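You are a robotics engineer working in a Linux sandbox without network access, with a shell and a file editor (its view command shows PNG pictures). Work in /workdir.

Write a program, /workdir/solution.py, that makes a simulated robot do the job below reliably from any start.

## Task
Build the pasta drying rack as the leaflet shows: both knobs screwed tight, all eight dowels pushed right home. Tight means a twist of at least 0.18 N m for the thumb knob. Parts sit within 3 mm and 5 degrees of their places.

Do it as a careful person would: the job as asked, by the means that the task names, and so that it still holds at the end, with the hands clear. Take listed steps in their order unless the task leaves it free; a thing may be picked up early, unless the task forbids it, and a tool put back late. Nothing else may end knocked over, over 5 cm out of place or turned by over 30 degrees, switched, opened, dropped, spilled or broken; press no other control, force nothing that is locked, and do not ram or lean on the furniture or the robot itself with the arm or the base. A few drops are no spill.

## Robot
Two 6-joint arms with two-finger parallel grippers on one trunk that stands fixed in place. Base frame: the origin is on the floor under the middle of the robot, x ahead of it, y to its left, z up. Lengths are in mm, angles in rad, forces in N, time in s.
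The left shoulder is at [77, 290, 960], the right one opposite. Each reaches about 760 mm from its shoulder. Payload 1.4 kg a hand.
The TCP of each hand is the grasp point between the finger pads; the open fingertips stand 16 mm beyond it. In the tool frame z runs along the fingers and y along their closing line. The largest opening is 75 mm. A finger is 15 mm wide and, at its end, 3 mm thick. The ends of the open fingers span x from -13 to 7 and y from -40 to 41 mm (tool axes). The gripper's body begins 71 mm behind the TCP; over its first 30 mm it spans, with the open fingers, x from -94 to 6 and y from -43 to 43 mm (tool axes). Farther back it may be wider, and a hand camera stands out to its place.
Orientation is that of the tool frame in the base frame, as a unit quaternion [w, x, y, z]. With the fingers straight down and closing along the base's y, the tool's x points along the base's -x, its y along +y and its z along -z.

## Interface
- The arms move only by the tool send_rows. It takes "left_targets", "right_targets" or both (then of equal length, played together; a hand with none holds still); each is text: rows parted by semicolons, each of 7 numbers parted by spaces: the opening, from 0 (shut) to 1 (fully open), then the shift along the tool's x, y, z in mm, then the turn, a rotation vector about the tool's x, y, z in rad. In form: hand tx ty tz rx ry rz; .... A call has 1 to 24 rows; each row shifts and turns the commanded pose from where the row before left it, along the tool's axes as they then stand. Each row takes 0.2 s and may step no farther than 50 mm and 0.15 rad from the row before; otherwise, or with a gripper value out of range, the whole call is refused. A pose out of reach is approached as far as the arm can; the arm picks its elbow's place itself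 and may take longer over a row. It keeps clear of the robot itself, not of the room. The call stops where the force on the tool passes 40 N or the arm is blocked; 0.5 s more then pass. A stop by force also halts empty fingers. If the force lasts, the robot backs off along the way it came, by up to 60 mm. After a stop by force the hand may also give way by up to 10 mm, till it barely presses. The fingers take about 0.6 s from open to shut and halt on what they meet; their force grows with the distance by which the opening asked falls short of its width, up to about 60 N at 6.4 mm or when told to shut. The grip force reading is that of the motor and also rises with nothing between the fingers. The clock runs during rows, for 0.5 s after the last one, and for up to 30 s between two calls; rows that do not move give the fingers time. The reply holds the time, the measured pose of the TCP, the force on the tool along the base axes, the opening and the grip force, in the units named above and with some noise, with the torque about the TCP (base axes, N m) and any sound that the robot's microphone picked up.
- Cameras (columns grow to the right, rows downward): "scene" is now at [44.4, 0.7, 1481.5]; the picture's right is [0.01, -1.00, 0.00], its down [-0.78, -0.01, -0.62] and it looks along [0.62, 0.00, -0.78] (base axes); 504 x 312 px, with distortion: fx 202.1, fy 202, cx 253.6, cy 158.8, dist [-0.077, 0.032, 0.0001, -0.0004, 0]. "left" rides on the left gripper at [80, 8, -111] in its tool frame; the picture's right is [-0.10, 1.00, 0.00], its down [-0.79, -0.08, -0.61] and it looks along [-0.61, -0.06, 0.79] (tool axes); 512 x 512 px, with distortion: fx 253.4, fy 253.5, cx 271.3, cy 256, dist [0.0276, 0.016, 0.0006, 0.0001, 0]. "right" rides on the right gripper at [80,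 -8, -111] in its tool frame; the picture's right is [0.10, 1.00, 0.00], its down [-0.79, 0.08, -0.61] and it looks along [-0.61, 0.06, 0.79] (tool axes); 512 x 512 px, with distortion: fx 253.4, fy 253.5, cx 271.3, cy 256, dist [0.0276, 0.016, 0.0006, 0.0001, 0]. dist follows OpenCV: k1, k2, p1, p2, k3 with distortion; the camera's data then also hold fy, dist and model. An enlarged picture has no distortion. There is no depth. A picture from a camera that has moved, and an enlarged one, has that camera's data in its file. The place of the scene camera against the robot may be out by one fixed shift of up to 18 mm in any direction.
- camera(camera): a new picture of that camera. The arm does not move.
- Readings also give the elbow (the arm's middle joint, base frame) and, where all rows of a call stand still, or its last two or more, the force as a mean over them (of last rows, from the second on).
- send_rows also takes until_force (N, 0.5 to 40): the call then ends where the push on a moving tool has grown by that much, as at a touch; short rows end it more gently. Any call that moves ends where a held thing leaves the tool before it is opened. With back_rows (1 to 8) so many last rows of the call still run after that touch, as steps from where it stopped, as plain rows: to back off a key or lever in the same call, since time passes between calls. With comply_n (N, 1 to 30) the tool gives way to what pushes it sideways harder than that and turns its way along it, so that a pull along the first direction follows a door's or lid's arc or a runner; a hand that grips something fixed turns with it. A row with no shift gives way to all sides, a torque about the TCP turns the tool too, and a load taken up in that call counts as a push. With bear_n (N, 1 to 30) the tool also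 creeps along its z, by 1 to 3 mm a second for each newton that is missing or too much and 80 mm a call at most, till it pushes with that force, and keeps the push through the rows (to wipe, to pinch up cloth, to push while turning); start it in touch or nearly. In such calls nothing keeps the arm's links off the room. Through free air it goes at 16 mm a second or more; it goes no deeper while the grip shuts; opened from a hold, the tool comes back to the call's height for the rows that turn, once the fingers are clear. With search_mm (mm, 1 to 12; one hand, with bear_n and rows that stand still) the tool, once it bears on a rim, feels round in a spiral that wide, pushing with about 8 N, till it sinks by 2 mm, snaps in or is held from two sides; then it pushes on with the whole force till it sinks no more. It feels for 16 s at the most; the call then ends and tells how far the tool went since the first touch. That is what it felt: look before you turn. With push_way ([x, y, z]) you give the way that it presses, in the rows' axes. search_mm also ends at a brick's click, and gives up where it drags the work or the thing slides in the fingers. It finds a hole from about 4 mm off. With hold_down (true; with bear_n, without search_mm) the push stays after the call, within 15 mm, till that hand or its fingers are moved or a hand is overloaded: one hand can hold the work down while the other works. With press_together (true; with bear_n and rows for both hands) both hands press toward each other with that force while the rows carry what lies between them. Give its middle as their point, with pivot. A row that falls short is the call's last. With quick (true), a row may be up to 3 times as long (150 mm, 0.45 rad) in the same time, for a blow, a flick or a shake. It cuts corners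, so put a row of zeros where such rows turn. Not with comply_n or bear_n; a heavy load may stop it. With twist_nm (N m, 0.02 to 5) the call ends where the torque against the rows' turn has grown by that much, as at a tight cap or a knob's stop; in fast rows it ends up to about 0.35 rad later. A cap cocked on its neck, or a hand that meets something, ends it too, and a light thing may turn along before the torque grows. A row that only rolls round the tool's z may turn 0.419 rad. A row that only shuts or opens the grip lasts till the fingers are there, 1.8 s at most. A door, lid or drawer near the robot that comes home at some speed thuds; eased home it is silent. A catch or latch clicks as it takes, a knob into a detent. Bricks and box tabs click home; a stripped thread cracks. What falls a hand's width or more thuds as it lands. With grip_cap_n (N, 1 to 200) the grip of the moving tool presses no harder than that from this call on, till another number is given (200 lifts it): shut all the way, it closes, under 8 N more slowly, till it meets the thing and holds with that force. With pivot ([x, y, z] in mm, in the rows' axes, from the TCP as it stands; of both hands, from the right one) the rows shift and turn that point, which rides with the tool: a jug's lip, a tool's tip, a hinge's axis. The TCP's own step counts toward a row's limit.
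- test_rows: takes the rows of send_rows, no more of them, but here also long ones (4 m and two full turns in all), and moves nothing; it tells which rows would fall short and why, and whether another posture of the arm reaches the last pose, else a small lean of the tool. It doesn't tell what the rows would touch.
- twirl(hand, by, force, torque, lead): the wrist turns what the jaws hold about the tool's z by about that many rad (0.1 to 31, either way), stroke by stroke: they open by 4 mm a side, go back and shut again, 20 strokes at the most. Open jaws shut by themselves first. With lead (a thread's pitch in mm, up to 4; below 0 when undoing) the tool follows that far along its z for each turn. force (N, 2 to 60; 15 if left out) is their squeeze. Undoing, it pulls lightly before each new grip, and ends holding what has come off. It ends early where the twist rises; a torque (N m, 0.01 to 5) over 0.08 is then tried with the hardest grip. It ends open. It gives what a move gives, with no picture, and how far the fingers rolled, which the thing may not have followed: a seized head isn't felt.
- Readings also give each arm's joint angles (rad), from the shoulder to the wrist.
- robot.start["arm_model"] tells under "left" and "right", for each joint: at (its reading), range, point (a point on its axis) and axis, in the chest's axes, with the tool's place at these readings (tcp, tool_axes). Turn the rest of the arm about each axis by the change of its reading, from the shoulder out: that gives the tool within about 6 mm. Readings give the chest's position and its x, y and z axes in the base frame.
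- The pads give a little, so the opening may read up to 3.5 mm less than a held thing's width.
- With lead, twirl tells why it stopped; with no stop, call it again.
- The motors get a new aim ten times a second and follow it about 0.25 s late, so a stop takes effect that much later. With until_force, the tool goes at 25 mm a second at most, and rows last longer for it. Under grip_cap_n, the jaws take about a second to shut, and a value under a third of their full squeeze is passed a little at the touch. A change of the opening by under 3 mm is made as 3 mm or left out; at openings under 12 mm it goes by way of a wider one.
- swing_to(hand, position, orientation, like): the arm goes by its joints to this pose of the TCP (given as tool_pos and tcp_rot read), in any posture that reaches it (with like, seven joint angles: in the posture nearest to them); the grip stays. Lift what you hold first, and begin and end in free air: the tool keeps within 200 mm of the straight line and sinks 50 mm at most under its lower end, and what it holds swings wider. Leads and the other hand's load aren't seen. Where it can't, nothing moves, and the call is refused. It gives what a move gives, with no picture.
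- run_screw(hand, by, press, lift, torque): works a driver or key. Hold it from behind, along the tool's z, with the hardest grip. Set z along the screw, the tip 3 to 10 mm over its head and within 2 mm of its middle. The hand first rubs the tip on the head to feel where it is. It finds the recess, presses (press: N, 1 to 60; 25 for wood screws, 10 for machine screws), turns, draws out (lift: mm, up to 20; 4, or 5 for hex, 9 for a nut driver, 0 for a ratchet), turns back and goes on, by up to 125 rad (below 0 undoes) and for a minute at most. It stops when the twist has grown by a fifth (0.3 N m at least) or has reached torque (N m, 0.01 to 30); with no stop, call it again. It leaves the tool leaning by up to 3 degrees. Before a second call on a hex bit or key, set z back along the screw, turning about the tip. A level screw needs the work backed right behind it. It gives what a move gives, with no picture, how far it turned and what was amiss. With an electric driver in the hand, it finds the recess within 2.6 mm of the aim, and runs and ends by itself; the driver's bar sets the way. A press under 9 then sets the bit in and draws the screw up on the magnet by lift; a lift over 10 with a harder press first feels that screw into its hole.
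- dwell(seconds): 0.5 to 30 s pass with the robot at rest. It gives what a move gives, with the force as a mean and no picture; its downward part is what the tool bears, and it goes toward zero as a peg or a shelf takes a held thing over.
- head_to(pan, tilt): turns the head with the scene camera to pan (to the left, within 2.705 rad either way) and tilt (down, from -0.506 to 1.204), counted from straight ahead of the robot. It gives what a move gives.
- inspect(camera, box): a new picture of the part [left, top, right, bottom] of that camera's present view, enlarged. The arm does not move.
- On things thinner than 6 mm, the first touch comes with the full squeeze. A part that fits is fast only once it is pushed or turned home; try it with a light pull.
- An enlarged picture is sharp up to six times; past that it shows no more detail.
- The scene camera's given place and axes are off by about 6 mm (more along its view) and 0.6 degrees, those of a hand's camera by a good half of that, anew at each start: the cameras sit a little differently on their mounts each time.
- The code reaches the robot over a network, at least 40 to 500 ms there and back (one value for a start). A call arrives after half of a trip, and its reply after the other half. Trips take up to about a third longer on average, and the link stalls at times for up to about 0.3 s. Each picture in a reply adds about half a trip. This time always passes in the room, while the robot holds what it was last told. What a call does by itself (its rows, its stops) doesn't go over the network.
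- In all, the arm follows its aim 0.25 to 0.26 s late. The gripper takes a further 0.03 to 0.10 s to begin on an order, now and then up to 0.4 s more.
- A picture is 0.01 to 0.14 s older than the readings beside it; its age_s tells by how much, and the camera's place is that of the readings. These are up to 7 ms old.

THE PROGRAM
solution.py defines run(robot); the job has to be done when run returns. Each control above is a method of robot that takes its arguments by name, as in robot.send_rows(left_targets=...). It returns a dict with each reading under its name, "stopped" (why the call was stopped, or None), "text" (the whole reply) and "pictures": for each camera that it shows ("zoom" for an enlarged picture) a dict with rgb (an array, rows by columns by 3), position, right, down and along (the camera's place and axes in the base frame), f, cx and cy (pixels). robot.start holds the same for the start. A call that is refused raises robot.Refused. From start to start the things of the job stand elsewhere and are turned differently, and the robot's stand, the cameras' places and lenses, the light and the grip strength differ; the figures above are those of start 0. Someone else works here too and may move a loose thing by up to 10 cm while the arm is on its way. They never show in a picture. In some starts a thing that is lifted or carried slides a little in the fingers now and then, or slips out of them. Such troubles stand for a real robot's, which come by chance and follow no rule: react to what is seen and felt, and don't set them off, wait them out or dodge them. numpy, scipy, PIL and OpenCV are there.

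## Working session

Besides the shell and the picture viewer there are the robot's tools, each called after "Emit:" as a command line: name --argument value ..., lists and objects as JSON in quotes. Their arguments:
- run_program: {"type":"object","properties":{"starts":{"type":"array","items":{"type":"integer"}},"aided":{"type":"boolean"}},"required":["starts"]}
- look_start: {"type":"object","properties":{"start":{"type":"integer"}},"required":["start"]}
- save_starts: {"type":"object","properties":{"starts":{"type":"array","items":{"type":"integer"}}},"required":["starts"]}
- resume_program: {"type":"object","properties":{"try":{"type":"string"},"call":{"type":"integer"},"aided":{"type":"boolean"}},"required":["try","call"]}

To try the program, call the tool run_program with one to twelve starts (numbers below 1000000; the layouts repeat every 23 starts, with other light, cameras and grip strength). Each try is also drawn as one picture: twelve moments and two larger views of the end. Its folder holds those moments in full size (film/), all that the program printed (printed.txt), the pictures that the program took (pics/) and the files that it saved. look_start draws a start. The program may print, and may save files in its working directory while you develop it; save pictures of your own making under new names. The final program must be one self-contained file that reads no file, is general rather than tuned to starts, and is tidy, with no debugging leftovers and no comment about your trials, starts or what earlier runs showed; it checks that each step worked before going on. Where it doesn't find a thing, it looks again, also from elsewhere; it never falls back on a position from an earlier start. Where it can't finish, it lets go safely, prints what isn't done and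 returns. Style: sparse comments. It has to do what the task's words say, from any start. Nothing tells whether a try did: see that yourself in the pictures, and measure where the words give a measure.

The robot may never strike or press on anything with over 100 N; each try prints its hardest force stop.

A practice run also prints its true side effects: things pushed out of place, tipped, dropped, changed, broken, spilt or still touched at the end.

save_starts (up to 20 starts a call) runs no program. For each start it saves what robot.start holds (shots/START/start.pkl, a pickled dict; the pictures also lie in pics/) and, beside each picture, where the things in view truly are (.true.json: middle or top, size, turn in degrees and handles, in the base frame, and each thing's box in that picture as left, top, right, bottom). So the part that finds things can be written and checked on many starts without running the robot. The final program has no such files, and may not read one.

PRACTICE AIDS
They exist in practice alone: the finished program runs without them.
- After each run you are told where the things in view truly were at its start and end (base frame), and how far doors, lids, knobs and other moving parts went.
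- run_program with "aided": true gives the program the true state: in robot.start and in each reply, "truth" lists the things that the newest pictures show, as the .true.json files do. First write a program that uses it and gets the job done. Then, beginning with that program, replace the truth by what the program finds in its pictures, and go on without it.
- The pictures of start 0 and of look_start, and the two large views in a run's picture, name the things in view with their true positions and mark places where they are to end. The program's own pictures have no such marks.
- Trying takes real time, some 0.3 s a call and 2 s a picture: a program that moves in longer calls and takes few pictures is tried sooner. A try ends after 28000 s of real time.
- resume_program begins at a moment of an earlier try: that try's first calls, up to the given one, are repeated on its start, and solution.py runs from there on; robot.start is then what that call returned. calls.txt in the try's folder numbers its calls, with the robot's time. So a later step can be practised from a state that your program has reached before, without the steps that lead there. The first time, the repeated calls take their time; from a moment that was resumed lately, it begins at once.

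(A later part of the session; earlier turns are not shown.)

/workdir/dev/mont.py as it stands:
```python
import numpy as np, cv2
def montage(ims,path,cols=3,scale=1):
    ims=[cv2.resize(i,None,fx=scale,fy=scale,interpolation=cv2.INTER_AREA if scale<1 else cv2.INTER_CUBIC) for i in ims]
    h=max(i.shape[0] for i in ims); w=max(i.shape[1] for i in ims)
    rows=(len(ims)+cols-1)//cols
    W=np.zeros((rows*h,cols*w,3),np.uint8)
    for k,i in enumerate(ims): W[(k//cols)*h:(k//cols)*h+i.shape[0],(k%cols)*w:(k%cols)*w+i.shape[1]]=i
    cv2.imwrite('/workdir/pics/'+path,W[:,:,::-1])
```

```bash
cd /workdir/src; cat j_*.py l_*.py
```

```text
from i_hand import *

HOVER = 28.0


class Feed:
    """Leads a held part along a line to its seat on the rack, and learns on the way what friction and sag leave over.

    Distances count from home, against the way in.
    """

    def __init__(self, job, arm, base, seat, ways=()):
        self.job, self.arm, self.body, self.base, self.seat = job, arm, arm.held, base, seat
        self.shape, self.trim, self.probe = self.body.shape, np.zeros(6), np.zeros(3)
        self.tip, self.ways = np.mean(self.shape.tips, 0), ways
        self.out = self.distance()

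    def goal(self):
        return shift(self.probe) @ self.base.pose() @ self.seat

    def way(self):
        return self.goal()[:3, :3] @ self.shape.way

    def mouths(self):
        return apply(self.goal(), self.shape.tips) - self.way() * self.shape.depth

    def miss(self):
        G, X = self.goal(), self.body.pose()
        return apply(G, self.tip) - apply(X, self.tip), gap(X, G)[1]

    def distance(self):
        return self.miss()[0] @ self.way()

    def aside(self):
        return self.miss()[0] - self.way() * self.distance()

    def doubt(self):
        """How far the tip may be off across the way."""
        H = skew(self.way()) @ self.body.rows_against(self.base, self.tip)
        return np.sqrt(np.linalg.eigvalsh(H @ self.body.filter.P @ H.T).max())

    def hand(self, out, side=0.0):
        G = self.goal()
        X = shift(self.trim[:3] + side - self.way() * out) @ turn_about(apply(G, self.tip), self.trim[3:]) @ G
        return self.job.hand_for(self.arm, self.body, X)

    def aim(self, out, force=0.0, side=0.0):
        return self.job.aim_for(self.arm, self.hand(out, side), [(self.way() * force, self.body.point(*self.tip))])

    def move(self, out, force=0.0, pace=10.0):
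        self.out = out
        return self.job.play(self.arm, self.job.steps(self.arm.aim, self.aim(out, force), pace, 0.04))

    def look(self, wide=False):
        """Measures the part against the rack; either may have shifted."""
        job, body = self.job, self.body
        hands = [self.arm.camera, job.other(self.arm).camera]
        views = job.pictures(np.vstack([apply(body.pose(), self.shape.corners), self.mouths()]),
                             [job.world.head] + hands[:1 + wide], 20)
        for mouth, tip in zip(self.mouths(), apply(body.pose(), self.shape.tips)) if not wide else ():
            views += job.pictures([mouth + self.way() * 25, tip - self.way() * 40], hands, 30)
        if agreement(job.find_rack(views, scales=(1, 10, 40))) < 0.55:
            raise Trouble("the rack is not where it should be")
        slides = [lambda s=s: body.loosen(s, self.arm.pose()) for s in (CREEPS, SLID, SLID * 3)[:2 + wide]]
        if agreement(job.world.fit_best(views, [body], slides)) < 0.5:
            raise Trouble(f"the {body.name} is not where it should be")

    def is_in(self):
        """Whether the tips are in; if so, that tells where they are."""
        if self.distance() > self.shape.depth - 3 or np.linalg.norm(self.aside()) > 3:
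            return False
        across = np.eye(3) - np.outer(self.way(), self.way())
        self.body.filter.measure(across @ self.body.rows_against(self.base, self.tip), self.aside(), 0.4)
        return True

    def arrive(self, *wishes):
        """Brings the part before its seat and has the other hand's camera look on from each wish in turn."""
        job, watcher = self.job, self.job.other(self.arm)
        self.out = self.shape.depth + HOVER
        job.go(self.arm, self.hand(self.out))
        busy = [job.hand_for(self.arm, self.body, self.goal() @ X) for X in self.ways]
        for number, wish in enumerate(wishes or [None]):
            if wish:
                job.vantage(watcher, self.mouths(), watcher.sign * wish[0], *wish[1:], keep_off=busy)
            if number == 0:
                self.look(wide=True)
            self.look()
            if self.doubt() < 0.3:
                break

    def approach(self, until, step, gain, lag=9.0):
        """Steps on until so far from home; False if something holds it up."""
        while self.distance() > until:
            if self.distance() - self.out > lag:
                return False
            self.trim += gain * np.r_[self.aside(), self.miss()[1]]
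            self.move(self.out - step)
        return True

    def line_up(self, anew=False):
        self.move(self.shape.depth + (15 if anew else 20))
        self.approach(self.shape.depth + 9, 2.0, 0.35)
        if not anew:
            self.look()
        return self.approach(self.shape.depth + 2.5, 1.2, 0.22)

    def wiggle(self, force, radius):
        u = unit(np.cross(self.way(), [0.6, 0.5, 0.6]))
        turns = np.linspace(0, 0.999, 17)[1:]
        sides = [(u * np.cos(t * 4.5 * np.pi) + np.cross(self.way(), u) * np.sin(t * 4.5 * np.pi)) * radius * np.sin(t * np.pi) ** 0.6
                 for t in turns]
        self.move(self.distance() - 3, force)
        self.job.play(self.arm, [self.aim(self.out, force, side) for side in sides])

    def feel_in(self, drags):
        """Sets the tips on the rim and draws them lightly across it; once they sink they are no longer steered."""
        depth, free, stuck = self.shape.depth, self.trim.copy(), 0
        self.approach(depth - 5, 2.0, 0.0, 6.5)
        while self.distance() > depth - 5 and drags > 0 and stuck < 4:
            if self.distance() < depth - 1.1:
                stuck += 1
                self.trim[:3] = 0.5 * (self.trim[:3] + free[:3] - self.aside())
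                self.move(self.distance() - 4, 0.4 * stuck)
            else:
                drags -= 1
                self.trim[:3] += 0.6 * self.aside()
                self.move(self.distance() - 2.5, 0.5)
        self.trim[:3] = free[:3] - self.aside()
        self.move(self.distance() - 1.5)
        return free

    def enter(self, drags=7):
        """Brings the tips in. A touch on the rim tells their depth, which sharpens the pictures for the next try."""
        depth = self.shape.depth
        for attempt in range(10):
            self.line_up(attempt > 0)
            free = self.feel_in(drags)
            self.probe = np.zeros(3)
            self.look()
            if self.is_in():
                return
            if abs(self.distance() - depth) < 1.0:
                rows = self.way() @ self.body.rows_against(self.base, self.tip)
                self.body.filter.measure(rows, self.distance() - depth + 0.2, 0.25)
            if self.distance() < depth - 1.1:
                self.probe = -self.aside()
            elif attempt >= 1:
                u = unit(np.cross(self.way(), [0.6, 0.5, 0.6]))
                self.probe = rot(self.way() * 2.4 * attempt) @ u * (0.7 + 0.1 * attempt)
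            self.move(self.distance() + 4)
            self.trim = free
        raise Trouble(f"the {self.body.name} would not go in")

    def press_home(self):
        """Pushes the part home, or at least so far in that it can be let go."""
        for attempt in range(4):
            if attempt:
                self.trim[:3] = -self.aside() + 0.5 * (self.trim[:3] + self.aside())
                self.wiggle(self.shape.push, 2.5)
            self.approach(0.0, 3.0, 0.0, 6.0)
            self.move(self.distance() - 2, self.shape.push)
            self.move(self.distance() - 1.5)
            self.look()
            if not self.is_in() or self.distance() < 1.2 + 0.25 * attempt:
                break
        if self.distance() > self.shape.depth - 9 or np.linalg.norm(self.aside()) > 3:
            raise Trouble(f"the {self.body.name} would not go home")

    def back_out(self):
        """Draws the part clear of the rack; False if it sticks there."""
        while self.distance() < self.shape.depth + 15:
            self.move(max(self.out, self.distance()) + 4)
            if self.out - self.distance() > 12:
                self.move(self.distance())
                return False
        return True

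    def holds_fast(self):
        """Lifts the part a little and sees whether the rack comes along."""
        job, X, level = self.job, self.arm.aim, self.distance()
        for _ in range(6):
            if self.distance() < level + 2:
                job.nudge(self.arm, -self.way() * 2.5)
        views = job.pictures([self.mouths()[0] + EZ * 25, self.mouths()[0] - EZ * 45], None, 30)
        before = job.world.filter.snapshot()
        job.beam.loosen(spread((0.3, 0.3, 2), (0.3, 1, 0.2)))
        job.world.fit(views, [self.body, job.beam])
        risen = apply(inv(job.beam.pose()), self.body.point())[2] - BEAM[2] / 2 - (STUD_TOP - POST_TOP - BEAM[2])
        job.world.filter.restore(before)
        print('   pull: hand rose', round(self.distance() - level, 2), 'from', round(level, 2), 'risen', round(risen, 2), 'aim', gap(X, self.arm.aim)[0])
        if risen > 1.5:
            return False
        job.play(self.arm, [X])
        return True
from k_build import *


class Job(Builder):
    def prepare(self):
        self.park_both()
        self.find_work_board()
        self.list_parts()
        self.take_stock(lambda: True)
        for arm in (self.left, self.right):
            self.calibrate(arm)
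        self.take_stock(lambda: all(body.known for body in self.parts()))

    def to_do(self):
        """The steps that are left, in the leaflet's order, as (words, method, arguments)."""
        steps = [(f"pushing a {body.name} home", self.confirm, (body,)) for body in self.rack() if body in self.unconfirmed]
        steps += [("a post", self.set_post, ()) for post in self.posts if not post.fitted]
        steps += [("the beam", self.set_beam, ())] * (not self.beam.fitted)
        steps += [("a knob", self.set_knob, (post,)) for post in sorted(self.posts, key=lambda post: -post.value[0, 3])
                  if not any(knob.parent is post for knob in self.tight)]
        filled = [self.seats[dowel][:2, 3] for dowel in self.dowels if dowel.fitted]
        steps += [(f"a dowel from the {words}", self.set_dowel, (x, side)) for words, side in (("left", 1), ("right", -1))
                  for x in HOLES if not any(at == x and y * side > 0 for at, y in filled)]
        return steps + [("a last look", self.look_over, ())] * (not self.looked_over)

    def free_hands(self):
        feed, turning, self.feed, self.turning = self.feed, self.turning, None, None
        if feed is not None and feed.arm.held is feed.body and not feed.back_out():
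            self.let_go(feed)
        if turning is not None:
            self.draw_back(turning, Knob.opening)

    def recover(self):
        self.free_hands()
        self.park_both()
        self.reseat()
        self.take_stock(lambda: all(body.known for body in self.parts()))

    def build(self):
        in_a_row = in_all = 0
        while self.to_do():
            try:
                if in_a_row:
                    self.recover()
                _, step, arguments = self.to_do()[0]
                step(*arguments)
                in_a_row = 0
            except Trouble as trouble:
                print('TROUBLE', trouble)
                in_a_row, in_all = in_a_row + 1, in_all + 1
                if in_a_row > 5 or in_all > 30:
                    raise
        self.park_both()

    def stand_down(self):
        """Leaves things as safely as it can."""
        putting_back = [lambda arm=arm: arm.held and self.put_back(arm) for arm in (self.left, self.right)]
        for action in (self.free_hands, *putting_back, self.park_both):
            try:
                action()
            except Trouble as trouble:
                print("While standing down:", trouble)


def run(robot):
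    job = Job(robot)
    try:
        job.prepare()
        job.build()
    except Trouble as trouble:
        left = [words for words, _, _ in job.to_do()] if job.board else ["the whole rack"]
        print(f"Stopped because {trouble}. Not done: {', '.join(left) or 'moving the hands clear'}.")
        job.stand_down()
```

```bash
cd /workdir/src; cat k_*.py; cat ../dev/dbg.py
```

```text
from j_feed import *

POST_SEAT = FOOT[2] / 2 - TENON
BEAM_SEAT = shift(0, 0, POST_SEAT + POST_TOP + BEAM[2] / 2)
BEST_PLACE = np.array([415.0, 0.0])
FIRM_TWIST = 0.33

POST_GRIPS = [(abs(pitch - 35) / 300, pose(tool_axes(0, pitch * DEG), (-3, 0, 142))) for pitch in (35, 27, 18, 8)]
BEAM_GRIPS = [(abs(pitch - 52) / 300 + abs(x + 5) / 300, pose(tool_axes(0, pitch * DEG), (x, 0, 6)))
              for pitch in (52, 46, 40, 58, 64) for x in (-5, -25, 15, 35)]
KNOB_GRIPS = [(abs(pitch - 50) / 400, corner_at(tool_axes(0, pitch * DEG), EZ * 3)) for pitch in (50, 44, 38, 56)]
DOWEL_GRIPS = [(abs(pitch - 75) / 300 + (10 - deep) / 60, corner_at(tool_axes(0, pitch * DEG), -EZ * deep))
               for pitch in (75, 65, 85) for deep in (10, 3.5)]


class Builder(Handler):
    """The steps of the leaflet."""

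    def __init__(self, robot):
        super().__init__(robot)
        self.origins, self.seats, self.holds, self.wound = {}, {}, {}, {}
        self.tight, self.unconfirmed, self.looked_over = set(), set(), False
        self.feed = self.turning = None

    def bring(self, bodies, symmetries, grips, base, seats, ways=()):
        """Takes up a loose one of the bodies for one of the (cost, seat) choices; returns its feed."""
        bodies = [body for body in bodies if not body.fitted]
        shape = bodies[0].shape
        ways = [shift(-shape.way * out) for out in (shape.depth + HOVER, shape.depth, 0)] + list(ways)
        goals = [(cost, [base.pose() @ seat @ X for X in ways]) for cost, seat in seats]
        choice = self.plan(bodies, symmetries, grips, goals)
        for arm in (self.left, self.right):
            if choice is None and arm.held:
                self.put_back(arm)
                choice = self.plan(bodies, symmetries, grips, goals)
        if choice is None:
            raise Trouble(f"no {bodies[0].name} lies where a hand can bring it to its place")
        arm, body, symmetry, grip, k = choice
        if arm.held is not body:
            body.relabel(symmetry)
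            self.take(arm, body, grip)
        self.feed = Feed(self, arm, base, seats[k][1], ways)
        return self.feed

    def let_go(self, feed):
        arm, body, out = feed.arm, feed.body, max(feed.distance(), 0)
        self.holds[body], self.seats[body] = (arm, inv(body.value)), feed.seat
        self.feed = arm.held = None
        self.grip(arm, body.shape.opening)
        body.fitted, self.looked_over = True, False
        self.seat(body, feed.base, out * (out > 2))
        if body not in self.knobs:
            self.unconfirmed.add(body)
        self.draw_back(arm, body.shape.opening)

    def standing_out(self, body, views=None):
        """Measures how far a fitted part is from home; None if it is not to be seen there."""
        way = body.shape.way
        if views is None:
            views = self.pictures(apply(body.pose(), body.shape.corners), None, 30)
            self.find_rack(views, body)

        def guess(out):
            self.seat(body, body.parent, out)
            body.loosen(spread(np.abs(way) * 1.2, 0))

        guesses = [lambda out=out: guess(out) for out in range(0, 16, 3)]
        if agreement(self.world.fit_best(views, [body], guesses, 0.12, lambda: self.world.support(views, body, way))) < 0.5:
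            self.seat(body, body.parent)
            return None
        out = -(apply(inv(self.seats[body]) @ body.value, body.shape.pivot) - body.shape.pivot) @ way
        print('   standing out', body.name, round(out, 2), round(self.world.support(views, body, way), 2))
        return out

    def confirm(self, body):
        """Makes sure that a part is home, and takes hold of it for another push if it is not."""
        arm, grip = self.holds[body]
        self.draw_near(arm, body, grip)
        for limit in (2.0, 2.2, 2.6):
            out = self.standing_out(body)
            if out is None:
                self.park_both()
                out = self.standing_out(body)
            if out is None:
                body.attach(self.board)
                body.known = body.fitted = False
                raise Trouble(f"the {body.name} has left its place")
            if out < limit:
                break
            base = body.parent
            self.take(arm, body, grip, 0)
            self.feed = Feed(self, arm, base, self.seats[body])
            self.feed.look()
            self.feed.press_home()
            self.let_go(self.feed)
        else:
            raise Trouble(f"the {body.name} does not stay home")
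        self.unconfirmed.remove(body)
        if body not in self.dowels:
            body.pin(np.zeros(3), EZ, self.seats[body][2, 3], 0.1)
        for post in self.posts if body is self.beam else ():
            self.seats[post] = inv(BEAM_SEAT) @ self.seats[post]
            self.seat(post, self.beam)

    def look_over(self):
        """A last look at the whole rack, with the hands clear."""
        self.park_both()
        self.reseat()
        views = self.pictures(np.vstack([apply(body.pose(), body.shape.corners) for body in self.rack()]), [self.world.head], 15)
        for side in (1, -1):
            views += self.pictures([self.beam.point(x, side * y, 0) for x in (-110, 110) for y in (-25, 160)], [self.world.head], 10)
        if agreement(self.find_rack(views, scales=(1, 10, 40))) < 0.55:
            raise Trouble("the rack is not where it should be")
        for dowel in self.dowels:
            out = self.standing_out(dowel, views)
            if out is None or out > 2:
                self.unconfirmed.add(dowel)
        self.looked_over = True

    def better_place(self, arm, seat):
        """Where the arms can work best on the rack, among the places to which the held post can slide the foot."""
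        start, (lo, hi) = self.foot.pose(), self.foot.shape.boxes[0]
        others = np.vstack([apply(b.pose(), b.shape.balls()[:, :3]) for b in self.world.bodies
                            if b.known and b.parent is self.board and b is not self.foot])
        apart = lambda X: box_distance(others, X, lo, hi).min()
        cost = lambda X: np.linalg.norm((X[:2, 3] - BEST_PLACE) * (1, 0.6)) + 0.12 * np.linalg.norm(gap(start, X)[0]) \
            + 3 * abs(heading(X) / DEG) + 0.15 * max(48 - apart(X), 0) ** 2
        targets = [flat(start[:3, 3] + (dx, dy, 0), heading(start) * keep)
                   for dx in range(-220, 61, 10) for dy in range(-140, 141, 10) for keep in (0, 0.3, 0.6, 1)]
        targets = [X for X in targets if self.inside(inv(self.board.pose()) @ X)[0] > 70]
        room = self.room(arm, ignore=[self.foot, arm.held], alone=True)
        for target in sorted(targets, key=cost):
            path = [between(start, target, t) for t in np.linspace(0, 1, 12)]
            Q, margin = arm.ik(np.array([self.hand_for(arm, arm.held, X @ seat) for X in path]))
            if min(map(apart, path)) > min(apart(start) - 2, 20) and margin.min() > 0.03 and room.clearance(Q).min() > 8:
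                return target
        return start

    def slide_foot(self, feed):
        arm, post, seat = feed.arm, feed.body, feed.seat
        start, target, trim = self.foot.pose(), self.better_place(arm, seat), np.zeros(4)
        d, w = gap(start, target)
        if np.linalg.norm(d) < 15 and abs(w[2]) < 4 * DEG:
            return
        self.park(self.other(arm))
        count = int(max(np.linalg.norm(d) / 20, abs(w[2]) / 0.1)) + 1
        for k in range(1, count + 4):
            wanted = between(start, target, min(k / count, 1)) @ seat
            X = shift(trim[:3]) @ wanted @ flat((0, 0, 0), trim[3])
            pull = unit(d) * 1.2 * (k <= count)
            self.play(arm, self.steps(arm.aim, self.aim_for(arm, self.hand_for(arm, post, X), [(pull, post.point())]), 5, 0.03))
            miss, turn = gap(post.pose(), wanted)
            trim += 0.4 * np.r_[miss[:2], 0, turn[2]]
            now = inv(self.board.pose()) @ post.pose() @ inv(seat)
            self.foot.place(self.board, flat(np.r_[now[:2, 3], FOOT[2] / 2], heading(now)), spread((2, 2, 0.1), (0.06, 0.06, 2)))
            if np.linalg.norm(miss) > 15:
                break
        feed.trim[:] = 0
        feed.look(wide=True)

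    def set_post(self):
        taken = [self.seats[post][0, 3] for post in self.posts if post.fitted]
        seats = [(0.03 * (x < 0) + 0.02 * abs(quarter), shift(x, 0, POST_SEAT) @ turned(EZ, 90 * quarter))
                 for x in (POST_SPAN, -POST_SPAN) if x not in taken for quarter in (-1, 0, 1)]
        feed = self.bring(self.posts, [turned(EZ, 90 * k) for k in range(4)], POST_GRIPS, self.foot, seats)
        feed.arrive((80, 18, 240), (50, 42, 240))
        feed.enter()
        feed.press_home()
        if feed.distance() < 2:
            self.slide_foot(feed)
        self.let_go(feed)

    def set_beam(self):
        symmetries = [turned(EZ, a) @ turned(EX, b) for a in (0, 180) for b in (0, 180)]
        feed = self.bring([self.beam], symmetries, BEAM_GRIPS, self.foot, [(0, BEAM_SEAT)])
        feed.arrive((75, -8, 270), (35, -5, 270))
        feed.enter()
        feed.press_home()
        self.let_go(feed)

    def start_knob(self, post):
        """Sets a knob on a stud and turns it till it holds against a pull."""
        turns = [turned(EZ, yaw) for yaw in range(-180, 180, 10)]
        seats = [(0, shift(0, 0, STUD_TOP) @ X) for X in turns]
        feed = self.bring(self.knobs, turns, KNOB_GRIPS, post, seats, [turned(EZ, -25), turned(EZ, -50)])
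        arm, knob = feed.arm, feed.body
        self.wound[knob] = 0.0
        feed.arrive((30, 12, 240), (90, 12, 240))
        for _ in range(5):
            feed.line_up()
            feed.approach(-4.0, 1.5, 0.0, 7.0)
            feed.look()
            print('   knob rests', feed.distance(), feed.aside())
            if np.linalg.norm(feed.aside()) > 2.5:
                continue
            top, X = feed.mouths()[0], shift(feed.aside()) @ arm.pose()
            swing = np.array([turn_about(top, -EZ * a * DEG) @ X for a in range(6, 67, 6)])
            Q, margin = arm.ik(swing)
            free = (margin > 0.03) & (self.room(arm, ignore=[knob]).clearance(Q) > 1)
            swing = swing[:max(np.r_[free, False].argmin(), 4)]
            self.play(arm, [self.aim_for(arm, Y, [(-EZ * 2, top)]) for Y in swing] + [self.aim_for(arm, swing[-1])])
            print('   turned', len(swing) * 6)
            if feed.holds_fast():
                self.wound[knob] = len(swing) * 6 * DEG
                self.let_go(feed)
                return
        raise Trouble("the knob would not take the thread")

    def knob_hand(self, knob, yaw, pitch):
        return corner_at(tool_axes(yaw, pitch), knob.point() + EZ * 4)

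    def widest_swing(self, knob):
        """The best (arm, pitch, first heading, last heading) for strokes round a knob."""
        yaws, swings = np.arange(150, -151, -3) * DEG, []
        for arm in (self.left, self.right):
            room = self.room(arm, ignore=[knob], width=knob.shape.opening, alone=True)
            for pitch in np.array([40, 35, 45, 30, 50]) * DEG:
                good = np.ones(len(yaws), bool)
                for dip, least in ((0, 0.06), (4 * DEG, -1)):
                    Q, margin = arm.ik(np.array([self.knob_hand(knob, yaw, pitch - dip) for yaw in yaws]))
                    good &= (margin > least) & (room.clearance(Q) > 2)
                ends = np.flatnonzero(np.diff(np.r_[0, good, 0])).reshape(-1, 2)
                for first, last in ends:
                    spare = max(last - first - 32, 0) // 2
                    swings.append((last - first - 2 * spare + 0.1 * spare - abs(pitch / DEG - 40) * 0.15, arm, pitch,
                                   yaws[first + spare], yaws[last - 1 - spare]))
        if not swings or max(s[0] for s in swings) < 6:
            raise Trouble("no hand can turn the knob")
        return max(swings, key=lambda swing: swing[0])[1:]

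    def look_at_knob(self, arm, knob):
        views = self.pictures([knob.point() + EZ * 25, knob.point() - EZ * 35], [arm.camera], 30)

        def admit(scale):
            knob.loosen(spread((0.05, 0.05, 0.3), 0))
            self.foot.loosen(NUDGED * scale)

        if self.world.fit_best(views, self.rack(), [lambda: admit(2), lambda: admit(20)]).get(knob, (0, 0))[0] < 0.4:
            raise Trouble("the knob is not where it should be")
        return knob.value[2, 3] - POST_TOP - BEAM[2]

    def twist(self, arm):
        """The hand's twist on a knob, by the motors' torque and by how far the wrist trails its aim."""
        return (self.reply[arm.side + "_moment"][2] - gap(arm.read_pose, arm.aim)[1][2] / DEG * 0.26) / 2

    def screw_down(self, knob):
        arm, pitch, first, last = self.widest_swing(knob)
        print('   swing', arm.side, pitch / DEG, first / DEG, last / DEG)
        hand, opening = lambda yaw: self.knob_hand(knob, yaw, pitch), knob.shape.opening - 4
        yaws, trim, twists = np.linspace(first, last, int((first - last) / 0.12) + 2), np.zeros(3), []
        self.park(self.other(arm))
        self.go(arm, self.stand_off(arm, hand(first)), opening)
        self.look_at_knob(arm, knob)
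        self.line(arm, hand(first), 10)
        self.turning = arm
        for stroke in range(150):
            self.settle(arm, hand(first), 3.0)
            to_go = THREAD_TURNS - self.wound[knob] / (2 * np.pi)
            if stroke % 2 == 0 or to_go < 1.5:
                seen = self.look_at_knob(arm, knob)
                trim += 0.4 * gap(arm.pose(), hand(first))[0]
                print('   stroke', stroke, 'to go', round(to_go, 2), 'gap', round(seen, 2), 'trim', trim)
            if to_go < -2:
                break
            if min(to_go, seen) - (first - last) / (2 * np.pi) > 0.4 and not twists:
                self.grip(arm, 0, [self.aim_for(arm, hand(yaw)) for yaw in yaws[1:]])
            elif self.feel_for_stop(arm, hand, first, last, twists):
                if seen > 2.5:
                    raise Trouble("the knob binds before it is down")
                self.turning = None
                self.draw_back(arm, opening)
                self.tight.add(knob)
                return
            if arm.width < knob.shape.width - 6:
                raise Trouble("the fingers missed the knob")
            self.wound[knob] += first - last
            knob.value[2, 3] -= (first - last) / (2 * np.pi)
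            self.grip(arm, opening, [self.aim_for(arm, shift(trim + EZ * 4 * (k > 1)) @ hand(yaws[k])) for k in range(len(yaws) - 1)[::-1]])
        raise Trouble("the knob does not get tight")

    def feel_for_stop(self, arm, hand, first, last, twists):
        """One stroke in small steps; True once the twist has risen firmly over that of free running."""
        self.grip(arm, 0)
        yaw, rise = first, 0.0
        while yaw > last + 0.01:
            free = np.clip(np.median(twists), 0.03, 0.25) if len(twists) > 5 else 0.12
            yaw = max(yaw - (3.5 if rise > 0.08 or yaw == first else 8) * DEG, last)
            self.line(arm, hand(yaw))
            twists.append(self.twist(arm))
            rise = twists[-1] - free
            print('      yaw %.0f twist %.2f free %.2f' % (yaw / DEG, twists[-1], free), self.reply[arm.side + "_moment"][2])
            if rise > FIRM_TWIST and twists[-2:][0] - free > 0.2 or min(twists[-5:]) - free > 0.25 and len(twists) > 4:
                self.line(arm, hand(yaw + 1.5 * DEG))
                return True
        return False

    def set_knob(self, post):
        if not any(knob.parent is post for knob in self.knobs):
            self.start_knob(post)
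        self.screw_down(next(knob for knob in self.knobs if knob.parent is post))

    def dowel_seat(self, x, side, roll=0):
        return flat((x, side * (BEAM[1] / 2 - HOLE_DEPTH + DOWEL_HALF), 0), -side * np.pi / 2) @ turned(EX, roll)

    def set_dowel(self, x, side):
        rolls = range(-70, 71, 10)
        symmetries = [turned(EZ, a) @ turned(EX, b) for a in (0, 180) for b in range(-180, 180, 10)]
        seats = [(abs(roll) / 1500, self.dowel_seat(x, side, roll)) for roll in rolls]
        near = [dowel for dowel in self.dowels if (inv(self.foot.pose()) @ dowel.pose())[1, 3] * side > 0 and dowel.known and not dowel.fitted]
        self.reseat()
        feed = self.bring(near or self.dowels, symmetries, DOWEL_GRIPS, self.beam, seats)
        self.park(self.other(feed.arm))
        feed.arrive()
        feed.enter(0)
        feed.press_home()
        self.let_go(feed)
VERBOSE=False
import re,sys,pickle,time,os,glob,traceback; sys.path.insert(0,'/workdir/src')
import importlib
last=sorted(glob.glob('/workdir/src/[a-z]_*.py'))[-1]
globals().update({k:v for k,v in vars(importlib.import_module(os.path.basename(last)[:-3])).items() if not k.startswith('__')})
from mont import montage
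np.set_printoptions(precision=2,suppress=True,linewidth=200)
def overlay(w,view,bodies=None):
    bodies=[b for b in bodies or w.bodies if b.known and b.shape.colour]
    im=view.rgb.astype(np.uint8).copy()
    s=w.matches(view,bodies,3)
    for u,o,st,sg in zip(s['uv'],s['offset'],s['strength'],s['sigma']):
        ok=st>.2 and abs(o)<0.8+1.3*sg
        cv2.circle(im,tuple((u*16).astype(int).tolist()),14,(0,255,0) if ok else (255,0,255),-1,cv2.LINE_AA,4)
    return im
CENTRE={'post':(0,0,112),'knob':(0,0,8.5),'board':(0,0,2)}
def compare(job,names=None):
    out=[]
    for b in job.world.bodies:
        if not b.shape.colour or not b.known or (names and b.name not in names): continue
        c=b.point(*CENTRE.get(b.name,(0,0,0)))
        ts=[t for t in job.truth.values() if t['name'].endswith(b.name)]
        if ts:
            t=min(ts,key=lambda t:np.linalg.norm(c-t['centre']))
            out.append('%s %s'%(b.name,np.round(c-t['centre'],1)))
    print('  est-true:',' '.join(out))
def watch(job,pics=True,fits=True):
    """Logs fits, calls and overlays of a job."""
    job.truth={}; job.count=0; job.nfit=0; t0=time.time()
    os.makedirs('ov',exist_ok=True)
    fit=job.world.fit; call=job.call
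    def call2(name,**k):
        r=call(name,**k); job.count+=1
        if r.get('truth') is not None and 'pictures' in r and r['pictures']:
            if job.truth_clock!=job.reply['clock']: job.truth={}
            job.truth_clock=job.reply['clock']
            for t in r['truth']: job.truth[t['name'],tuple(t['centre'])]=t
        if any(w in r.get('text','') for w in ('thud','click','crack','sound')): print('  [%d] HEARD'%job.count,[l for l in r['text'].split('\n') if any(w in l for w in ('thud','click','crack','sound'))])
        if r.get('stopped'): print('  [%d] STOPPED'%job.count,r['stopped'])
        if name in ('send_rows','swing_to'):
            odd=[l for l in r['text'].split('\n') if l.strip() and not l.startswith(('left_','right_','chest','head','clock','truth'))]
            a=job.world.arms[k.get('hand') or ('left' if 'left_targets' in k else 'right')]
            d,w=gap(a.read_pose,a.aim)
            if VERBOSE or any(re.search('short|reach|limit|clear|block|stop',l) for l in odd) or np.linalg.norm(d)>16: print('  [%d] TEXT'%job.count,a.side,'lag',d.round(1),(w/DEG).round(1),'q',a.q.round(2),odd)
        return r
    def fit2(views,bodies=None,*a):
        t=time.time(); rep=fit(views,bodies,*a); job.nfit+=1
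        if fits: print('  fit%d [%d] %s t=%.0f (%.1fs) s=%.1f'%(job.nfit,job.count,'+'.join(v.camera.name[0]+'%.0f'%(v.f[0]/250) for v in views),job.reply['clock'],time.time()-t,job.world.surprise),' '.join('%s:%.2f/%d'%(b.name[:2],a,n) for b,(a,n) in rep.items() if n>2))
        if pics:
            for i,v in enumerate(views): cv2.imwrite('ov/%03d_%d.jpg'%(job.nfit,i),overlay(job.world,v,bodies)[:,:,::-1],[1,92])
        return rep
    job.truth_clock=-1; job.call=call2; job.world.fit=fit2; job.world.surprise=0
def arms(job):
    for a in (job.left,job.right):
        sd=np.sqrt(np.diag(job.world.filter.P))
        print('  ',a.side,a.value[:3],a.value[3:14]/DEG,'sd',sd[a.index][:3],sd[a.index][3:14]/DEG,'cam',a.camera.value[:3,3],sd[a.camera.index][:3],a.camera.cast)
def save(job,name):
    """Checkpoint for resume_program."""
    d={k:v for k,v in job.__dict__.items() if k not in ('robot','call')}
    fit=job.world.__dict__.pop('fit')
    os.makedirs('/workdir/ck',exist_ok=True)
    pickle.dump(d,open('/workdir/ck/%s.pkl'%name,'wb'))
    job.world.fit=fit
    print('CHECKPOINT',name,'call',job.count,'t',job.reply['clock'])
def load(cls,robot,name,**k):
    job=cls.__new__(cls); job.__dict__.update(pickle.load(open('/workdir/ck/%s.pkl'%name,'rb'))); job.robot=robot
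    c,n=job.count,job.nfit
    print('LOADED',name,'call',c,'t',job.reply['clock'],'robot t',robot.start.get('clock'))
    watch(job,**k); job.count,job.nfit=c,n
    return job
def st(job,a,tag=''):
    r=job.reply
    print('  [%d] %s pos'%(job.count,tag),a.pose()[:3,3],'lag',gap(a.read_pose,a.aim)[0],gap(a.read_pose,a.aim)[1]/DEG,'F',job.force(a),'M',r[a.side+'_moment'],'w',a.width,r[a.side+'_finger_force'])
def say(job):
    print('   >>',' | '.join(l for l in job.reply['text'].split('\n') if not l.startswith(('left_','right_','chest','head'))))
def tofile():
    sys.stdout=open('log.txt','w',buffering=1)
def steps(job):
    """Logs each step with a checkpoint before it."""
    def wrap_step(name):
        method=getattr(type(job),name)
        def step(*a):
            own={k:job.__dict__.pop(k) for k in STEPS}
            d={k:v for k,v in job.__dict__.items() if k not in ('robot','call','feed','cpu')}
            fit=job.world.__dict__.pop('fit'); pickle.dump(d,open('ck%d.pkl'%job.count,'wb')); job.world.fit=fit
            job.__dict__.update(own)
            print('STEP',name,[x for x in a if not isinstance(x,Body)],'call',job.count,'t %.0f'%job.reply['clock'],'real %.0f'%(time.time()-T0))
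            try: return method(job,*a)
            except Trouble:
                print('   at',' < '.join('%s:%d'%(f.name,f.lineno) for f in traceback.extract_tb(sys.exc_info()[2])[::-1][:5]),'call',job.count); raise
        return step
    T0=time.time()
    for name in STEPS: setattr(job,name,wrap_step(name))
STEPS=('set_post','set_beam','set_knob','set_dowel','recover','confirm','look_over')
def resume(robot,run,call,**k):
    job=Job.__new__(Job); job.__dict__.update(pickle.load(open(glob.glob('/workdir/runs/%s*/ck%d.pkl'%(run,call))[0],'rb'))); job.robot=robot; job.feed=None
    for b in job.world.bodies:
        if b.shape is not None: b.shape=type(b.shape)()
    c,n=job.count,job.nfit
    print('LOADED call',c,'t',job.reply['clock'],'robot t',robot.start.get('clock'))
    watch(job,**k); job.count,job.nfit=c,n; steps(job)
    return job
def whole(robot,job=None,**k):
    tofile(); trace()
    try:
        if job is None:
            job=Job(robot); watch(job,**k); steps(job); job.prepare(); compare(job); arms(job)
        else: job=job()
        job.build(); print('FINISHED call',job.count,'t',job.reply['clock']); verdict(job)
    except Exception: traceback.print_exc(file=sys.stdout)
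    sys.stdout.flush(); sys.stdout=sys.__stdout__
    print(''.join(l for l in open('log.txt') if l.startswith(('TROUBLE','FINISHED','Traceback')) or 'STOPPED' in l or 'Error' in l))
def fs(f,tag=''):
    a=f.arm; j=f.job
    print('  [%d] %s out %.1f dist %.1f aside'%(j.count,tag,f.out,f.distance()),f.aside().round(1),'ang',(f.miss()[1]/DEG).round(1),'trim',f.trim[:3].round(1),(f.trim[3:]/DEG).round(1),'F',j.force(a),'w %.1f'%a.width)
def trace():
    lk=Feed.look
    def look(self,*a,**k):
        try: lk(self,*a,**k)
        finally:
            print('   look dist %.1f aside'%self.distance(),self.aside().round(1),'doubt %.2f'%self.doubt(),'in hand',self.body.value[:3,3].round(1),(rotvec(self.body.value[:3,:3])/DEG).round(1))
    Feed.look=look
    mv=Feed.move
    def move(self,out,force=0.0,*a,**k):
        r=mv(self,out,force,*a,**k); fs(self,'F%g'%force); return r
    Feed.move=move
def truth(job,names):
    job.view(job.world.head); compare(job,names)
    print('  true:',[(t['name'][-5:],t['centre'],t['yaw'],t['tilt']) for t in job.truth.values() if t['name'].split()[-1] in names])

def verdict(job):
    job.view(job.world.head); T=list(job.truth.values()); g=lambda n:[t for t in T if t['name'].endswith(n)]
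    if not g('beam'): return
    c=np.array(g('beam')[0]['centre']); R=job.beam.pose()[:3,:3]
    print('FINISHED truth beam',c,'foot',[t['centre'] for t in g('foot')],'knobs z',[t['centre'][2] for t in g('knob')],'dowels',sorted([tuple((R.T@(np.array(t['centre'])-c)).round(1).tolist()) for t in g('dowel')],key=lambda p:(p[1]<0,-p[0])))
```

```bash
cd /workdir/runs; ls | tail -30; grep -n "STEP\|TROUBLE\|   at \|sighting\|FINISHED\|plan" 046_start0/log.txt | cut -c1-220 | tail -70
```

```text
039_start14
040_start14
041_start14
042_start7
043_start7
044_start1
044_start12
044_start2
044_start4
044_start5
044_start7
045_start1
045_start11
045_start13
045_start15
045_start4
045_start6
045_start7
045_start8
046_start0
046_start10
046_start14
046_start16
046_start17
046_start18
046_start19
046_start20
046_start21
046_start22
047_start16
25:   sighting dowel 0.78 1 True 0.87 54 [ 475.96 -278.25  765.29]
27:   sighting dowel 0.76 1 True 0.68 56 [ 556.58 -277.52  765.28]
29:   sighting dowel 0.74 1 True 0.54 54 [ 516.69 -277.96  765.29]
32:   sighting dowel 0.58 2 False 0.63 45 [ 751.33 -293.02  757.24]
35:   sighting dowel 0.58 2 False 0.71 43 [748.62 -22.87 757.22]
37:   sighting knob 1.13 1 False 0.97 56 [ 626.75 -126.01  751.24]
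39:   sighting knob 0.72 1 False 0.9 58 [ 437.58 -141.29  751.26]
91:STEP set_post [] call 41 t 62 real 75
92:   plan right post [ 684.76 -194.66  753.17] 0 0 1 0.1
161:STEP confirm [] call 107 t 121 real 153
171:STEP set_post [] call 110 t 121 real 156
172:   plan right post [ 684.62 -114.61  752.64] 0 1 1 0.04
234:STEP confirm [] call 168 t 172 real 225
244:STEP set_beam [] call 171 t 172 real 231
245:   plan left beam [473.09 154.75 767.67] 0 8 0 0.11
318:STEP confirm [] call 249 t 243 real 339
328:STEP set_knob [] call 252 t 243 real 347
329:   plan right knob [ 432.59 -150.85  753.17] 15 2 23 -0.03
503:STEP set_knob [] call 476 t 588 real 653
504:   plan right knob [ 622.34 -136.62  752.9 ] 20 0 23 0.12
641:STEP set_dowel [63.0, 1] call 639 t 860 real 898
642:   plan left dowel [466.58 317.25 767.  ] 17 0 11 0.14
748:STEP confirm [] call 730 t 939 real 986
758:STEP set_dowel [21.0, 1] call 732 t 939 real 990
759:   plan left dowel [505.84 317.2  766.95] 53 0 10 0.13
845:STEP confirm [] call 809 t 1010 real 1072
855:STEP set_dowel [-21.0, 1] call 811 t 1010 real 1077
856:   plan left dowel [545.85 316.78 766.67] 53 0 9 0.13
943:STEP confirm [] call 888 t 1081 real 1159
953:STEP set_dowel [-63.0, 1] call 890 t 1081 real 1163
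954:   plan left dowel [585.39 316.09 766.99] 53 0 8 0.1
1038:STEP confirm [] call 966 t 1152 real 1235
1048:STEP set_dowel [63.0, -1] call 968 t 1152 real 1237
1049:   plan right dowel [ 470.95 -285.89  766.52] 53 0 3 0.14
1157:STEP confirm [] call 1063 t 1232 real 1332
1167:STEP set_dowel [21.0, -1] call 1065 t 1232 real 1334
1168:   plan right dowel [ 551.06 -285.37  766.93] 19 0 5 0.12
1229:   at press_home:167 < set_dowel:315 < step:88 call 1118
1230:TROUBLE the dowel would not go home
1231:STEP recover [] call 1118 t 1282 real 1389
1245:   sighting dowel 0.78 1 True 0.54 56 [ 592.18 -287.62  766.41]
1248:   sighting dowel 0.69 2 False 0.95 57 [ 516.73 -290.22  758.42]
1249:STEP confirm [] call 1132 t 1296 real 1405
1259:STEP set_dowel [-21.0, -1] call 1135 t 1303 real 1413
1260:   plan right dowel [ 516.74 -290.22  758.41] 18 1 6 0.03
1345:STEP confirm [] call 1212 t 1375 real 1492
1355:STEP set_dowel [-63.0, -1] call 1214 t 1375 real 1496
1356:   at bring:37 < set_dowel:311 < step:88 call 1214
1357:TROUBLE no dowel lies where a hand can bring it to its place
1358:STEP recover [] call 1214 t 1375 real 1496
1363:STEP set_dowel [-63.0, -1] call 1219 t 1381 real 1501
1364:   at bring:37 < set_dowel:311 < step:88 call 1219
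1365:TROUBLE no dowel lies where a hand can bring it to its place
1366:STEP recover [] call 1219 t 1381 real 1501
1371:STEP set_dowel [-63.0, -1] call 1222 t 1381 real 1504
1372:   at bring:37 < set_dowel:311 < step:88 call 1222
1373:TROUBLE no dowel lies where a hand can bring it to its place
1374:STEP recover [] call 1222 t 1381 real 1505
1379:STEP set_dowel [-63.0, -1] call 1225 t 1381 real 1508
1380:   at bring:37 < set_dowel:311 < step:88 call 1225
1381:TROUBLE no dowel lies where a hand can bring it to its place
1382:STEP recover [] call 1225 t 1381 real 1508
1387:STEP set_dowel [-63.0, -1] call 1228 t 1381 real 1510
1388:   at bring:37 < set_dowel:311 < step:88 call 1228
1389:TROUBLE no dowel lies where a hand can bring it to its place
1390:STEP recover [] call 1228 t 1381 real 1510
1395:STEP set_dowel [-63.0, -1] call 1231 t 1381 real 1514
1396:   at bring:37 < set_dowel:311 < step:88 call 1231
1397:TROUBLE no dowel lies where a hand can bring it to its place
1400:    job.build(); print('FINISHED call',job.count,'t',job.reply['clock']); verdict(job)
```

```bash
cd /workdir/dev; cat lat2.py | head -50; cat show.py; cat mock.py; cat build.py; cat ed.py
```

```text
from dbg import *
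import json
from PIL import Image
def pic(f):
    p=json.load(open(f[:-3]+'json')); p['rgb']=np.array(Image.open(f).convert('RGB')); return p
def loadck(d,c):
    job=Job.__new__(Job); job.__dict__.update(pickle.load(open(d+'/ck%d.pkl'%c,'rb'))); return job
if __name__=='__main__':
  for run in sys.argv[1:]:
    d=glob.glob('/workdir/runs/%s'%run)[0]
    L=open(d+'/log.txt').read().split('\n')
    st=[(l.split()[1],int(re.search(r'call (\d+)',l)[1])) for l in L if l.startswith('STEP')]
    T={int(l.split()[0]):float(l.split()[1]) for l in open(d+'/calls.txt')}
    calls=[l.split() for l in open(d+'/calls.txt')]
    pc=[int(c[0]) for c in calls if c[3] in('inspect','camera')]
    files=sorted(glob.glob(d+'/pics/*.png'),key=lambda f:int(os.path.basename(f).split('_')[0]))
    files=[f for f in files if not os.path.basename(f).startswith('000')]
    print(len(pc),len(files),os.path.basename(files[-1]))
    for (a,c0),(b,c1) in zip(st,st[1:]+[('',99999)]):
        if a not in('set_dowel','confirm','look_over'): continue
        job=loadck(d,c0); D=[x for x in job.dowels if x.fitted]
        if not D: continue
        D.sort(key=lambda x:(job.seats[x][1,3]<0,-job.seats[x][0,3]))
        job.world.occluders=lambda cam,without=None,w=job.world:[(b.pose(),pl,-.25) for b in w.bodies if b.known for pl in b.shape.solids]
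        print(a,c0)
        for c,f in zip(pc,files):
            if not c0<c<=c1: continue
            p=pic(f)
            if p['position'][2]<1400: continue
            v=[View(p,job.world.head)]
            if not v[0].shows(job.beam.point()[None]).any(): continue
            job.reseat(); r=job.find_rack(v,scales=(1,10,40))
            rep=job.world.fit(v,D)
            print('  ',c,T[c],'%.2f'%agreement(r),' '.join(('%5.1f'%(x.value[0,3]-job.seats[x][0,3]) if rep.get(x,(0,0))[0]>.7 and rep[x][1]>20 else '    .') for x in D))
import sys,glob,cv2
from mont import montage
run=sorted(glob.glob("/workdir/runs/%s*"%sys.argv[1]))[0]
fs=[]
for a in sys.argv[2:]:
    if a.startswith('p'): fs+=sorted(glob.glob(run+'/pics/%03d_*.png'%int(a[1:])))
    elif '_' in a: n,i=a.split('_'); fs+=glob.glob(run+'/ov/%03d_%s.jpg'%(int(n),i))
    else: fs+=sorted(glob.glob(run+'/ov/%03d_*.jpg'%int(a)))
print([f.split('/')[-1] for f in fs])
montage([cv2.imread(f)[:,:,::-1] for f in fs],'m.png',3 if len(fs)!=4 else 2)
"""Runs the planning on the true layouts with a robot that just follows its aims."""
import sys,json,pickle,time; sys.path.insert(0,'/workdir/src'); sys.path.insert(0,'/workdir/dev')
from dbg import *
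def things(s):
    th={}
    for c in ['scene','left','right']:
        for t in json.load(open(f'/workdir/shots/{s}/pics/000_{c}.true.json'))['things']: th[(t['name'],tuple(t['centre']))]=t
    return list(th.values())
class R:
    class Refused(Exception): pass
class Mock(Job):
    def __init__(s,n):
        r=R(); r.start=pickle.load(open(f'/workdir/shots/{n}/start.pkl','rb')); super().__init__(r); s.n=n; s.rows=0; s.calls=0; s.worst=9
        for a in (s.left,s.right): a.value[:]=0; a.cached=None
        s.world.fit=s.world.fit_best=lambda v,b=None,*a:{x:(1,50) for x in s.world.bodies}
        s.world.head=Body(s.world.filter,None,camera_pose(r.start['pictures']['scene']),np.zeros(6),name='scene')
    def prepare(s):
        T=things(s.n); g=lambda n:[t for t in T if t['name'].endswith(n)]
        D=g('dowel'); P=g('post')
        if g('board'): b=g('board')[0]; B=flat((*b['centre'][:2],752),(b['yaw']+90)*DEG)
        else:
            yaw=wrap(P[0]['yaw']*DEG,np.pi/2); p=max(P,key=lambda t:t['centre'][1]); B=flat((*p['centre'][:2],752),yaw)@shift(-100,130,0)
        s.board=s.world.add('board',Board(),None,B,np.zeros(6)); s.list_parts(); z=spread(.1,.1)
        def put(b,X): b.place(s.board,inv(B)@X,z)
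        t=g('foot')[0]; put(s.foot,flat(t['centre'],wrap((t['yaw']+90)*DEG,np.pi)))
        t=g('beam')[0]; put(s.beam,flat(t['centre'],wrap((t['yaw']+90)*DEG,np.pi)))
        for b,y in zip(s.posts,(-130,-210)): put(b,B@shift(100,y,0)); s.world.add('stand',Holder(),s.board,shift(100,y,0),np.zeros(6))
        for b,(x,y) in zip(s.dowels,[(x,y) for x in (-115,-75,-35,5) for y in (300,-300)]):
            put(b,B@flat((x,y,14),np.pi/2)); s.world.add('stand',Rest(),s.board,flat((x,y,0),np.pi/2),np.zeros(6))
        for b,t in zip(s.knobs,g('knob')):
            c=np.array(t['centre'],float)
            if t['tilt']==0 or not REAL: put(b,shift(c[0]+(30 if t['tilt'] and t['tilt']<90 else 0),c[1],752 if c[2]>750 else 740))
            else: put(b,shift(c)@turned(EY,-t['tilt'])@shift(0,0,-8.5))
        s.park_both()
    def offset(s,arm,q,pushes=()): return np.zeros(6)
    def resync(s,arm): pass
    def pictures(s,*a,**k): return []
    def standing_out(s,*a): return 0
    def take_stock(s,*a): pass
    def view(s,*a,**k): return None
    def line(s,arm,X,pace=25.0):
        if arm.held is not None and arm.held.name=='knob' and abs(X[2,3]-arm.pose()[2,3]-9.5)<.01: return
        return super().line(arm,X,pace)
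    Feed.holds_fast=lambda s:True
    def twist(s,arm):
        k=[k for k in s.knobs if k.fitted and k not in s.tight][0]
        return 0.1+0.5*(s.wound[k]>5.4*2*np.pi)
    def take(s,arm,body,*a,**k): s.want=body.shape.width; return super().take(arm,body,*a,**k)
    def play(s,arm,aims):
        s.calls+=1; s.rows+=len(aims)
        Q,m=arm.ik(np.array(aims))
        if m.min()<0: print('   !! margin',round(m.min(),3),traceback.extract_stack()[-3].name,traceback.extract_stack()[-2].name)
        arm.aim=aims[-1]; arm.width=max(arm.opening*75,s.want if arm.opening==0 else 0); arm.moved_to(Q[-1],arm.aim)
REAL='real' in sys.argv
if __name__=='__main__':
    import io,contextlib
    for n in [int(a) for a in sys.argv[1:] if a.isdigit()] or range(23):
        j=Mock(n); t=time.time(); buf=io.StringIO()
        with contextlib.redirect_stdout(buf):
            try: j.prepare(); j.build()
            except Trouble as e: print('FAILED',e)
            except Exception: traceback.print_exc(file=buf)
        print('==',n,'foot',j.foot.point().round(),round(heading(j.foot.pose())/DEG),'calls',j.calls,'rows',j.rows,'%.0fs'%(time.time()-t))
        L=[l for l in buf.getvalue().split('\n') if l and not any(k in l for k in ('stroke','yaw ','standing out','rests'))]
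        print('\n'.join(L if 'v' in sys.argv else [l for l in L if 'plan' not in l]))
def culprit(room,q):
    C,r=room.arm.balls(q,room.width,room.load); out=[]
    for X,lo,hi in room.boxes:
        d=box_distance(C[0],X,lo,hi)-r; k=d.argmin(); out.append((round(d[k],1),int(k),C[0,k].round().tolist(),r[k],X[:3,3].round().tolist(),lo.tolist(),hi.tolist()))
    return sorted(out)[:3]
import glob,re,sys,ast
DOC='''"""Builds the pasta drying rack: two posts, the beam, two knobs, then four dowels from each side."""\n'''
out=[]
for f in sorted(glob.glob('/workdir/src/[a-z]_*.py')):
    s=open(f).read()
    s=re.sub(r'^from [a-z]_\w+ import \*\n','',s,flags=re.M)
    s=re.sub(r"^ *print\('(   |TROUBLE).*\n",'',s,flags=re.M)
    out.append(s.strip('\n'))
s=DOC+'\n\n\n'.join(out)+'\n'
ast.parse(s)
open(sys.argv[1] if len(sys.argv)>1 else '/workdir/solution.py','w').write(s)
print(len(s.split('\n')),'lines;',[l.strip() for l in s.split('\n') if 'print(' in l])
def sub(f,a,b,n=1):
    f=f if '/' in f else __import__('glob').glob('/workdir/src/%s_*.py'%f)[0]
    s=open(f).read(); assert a in s,(f,a); open(f,'w').write(s.replace(a,b,n))
```

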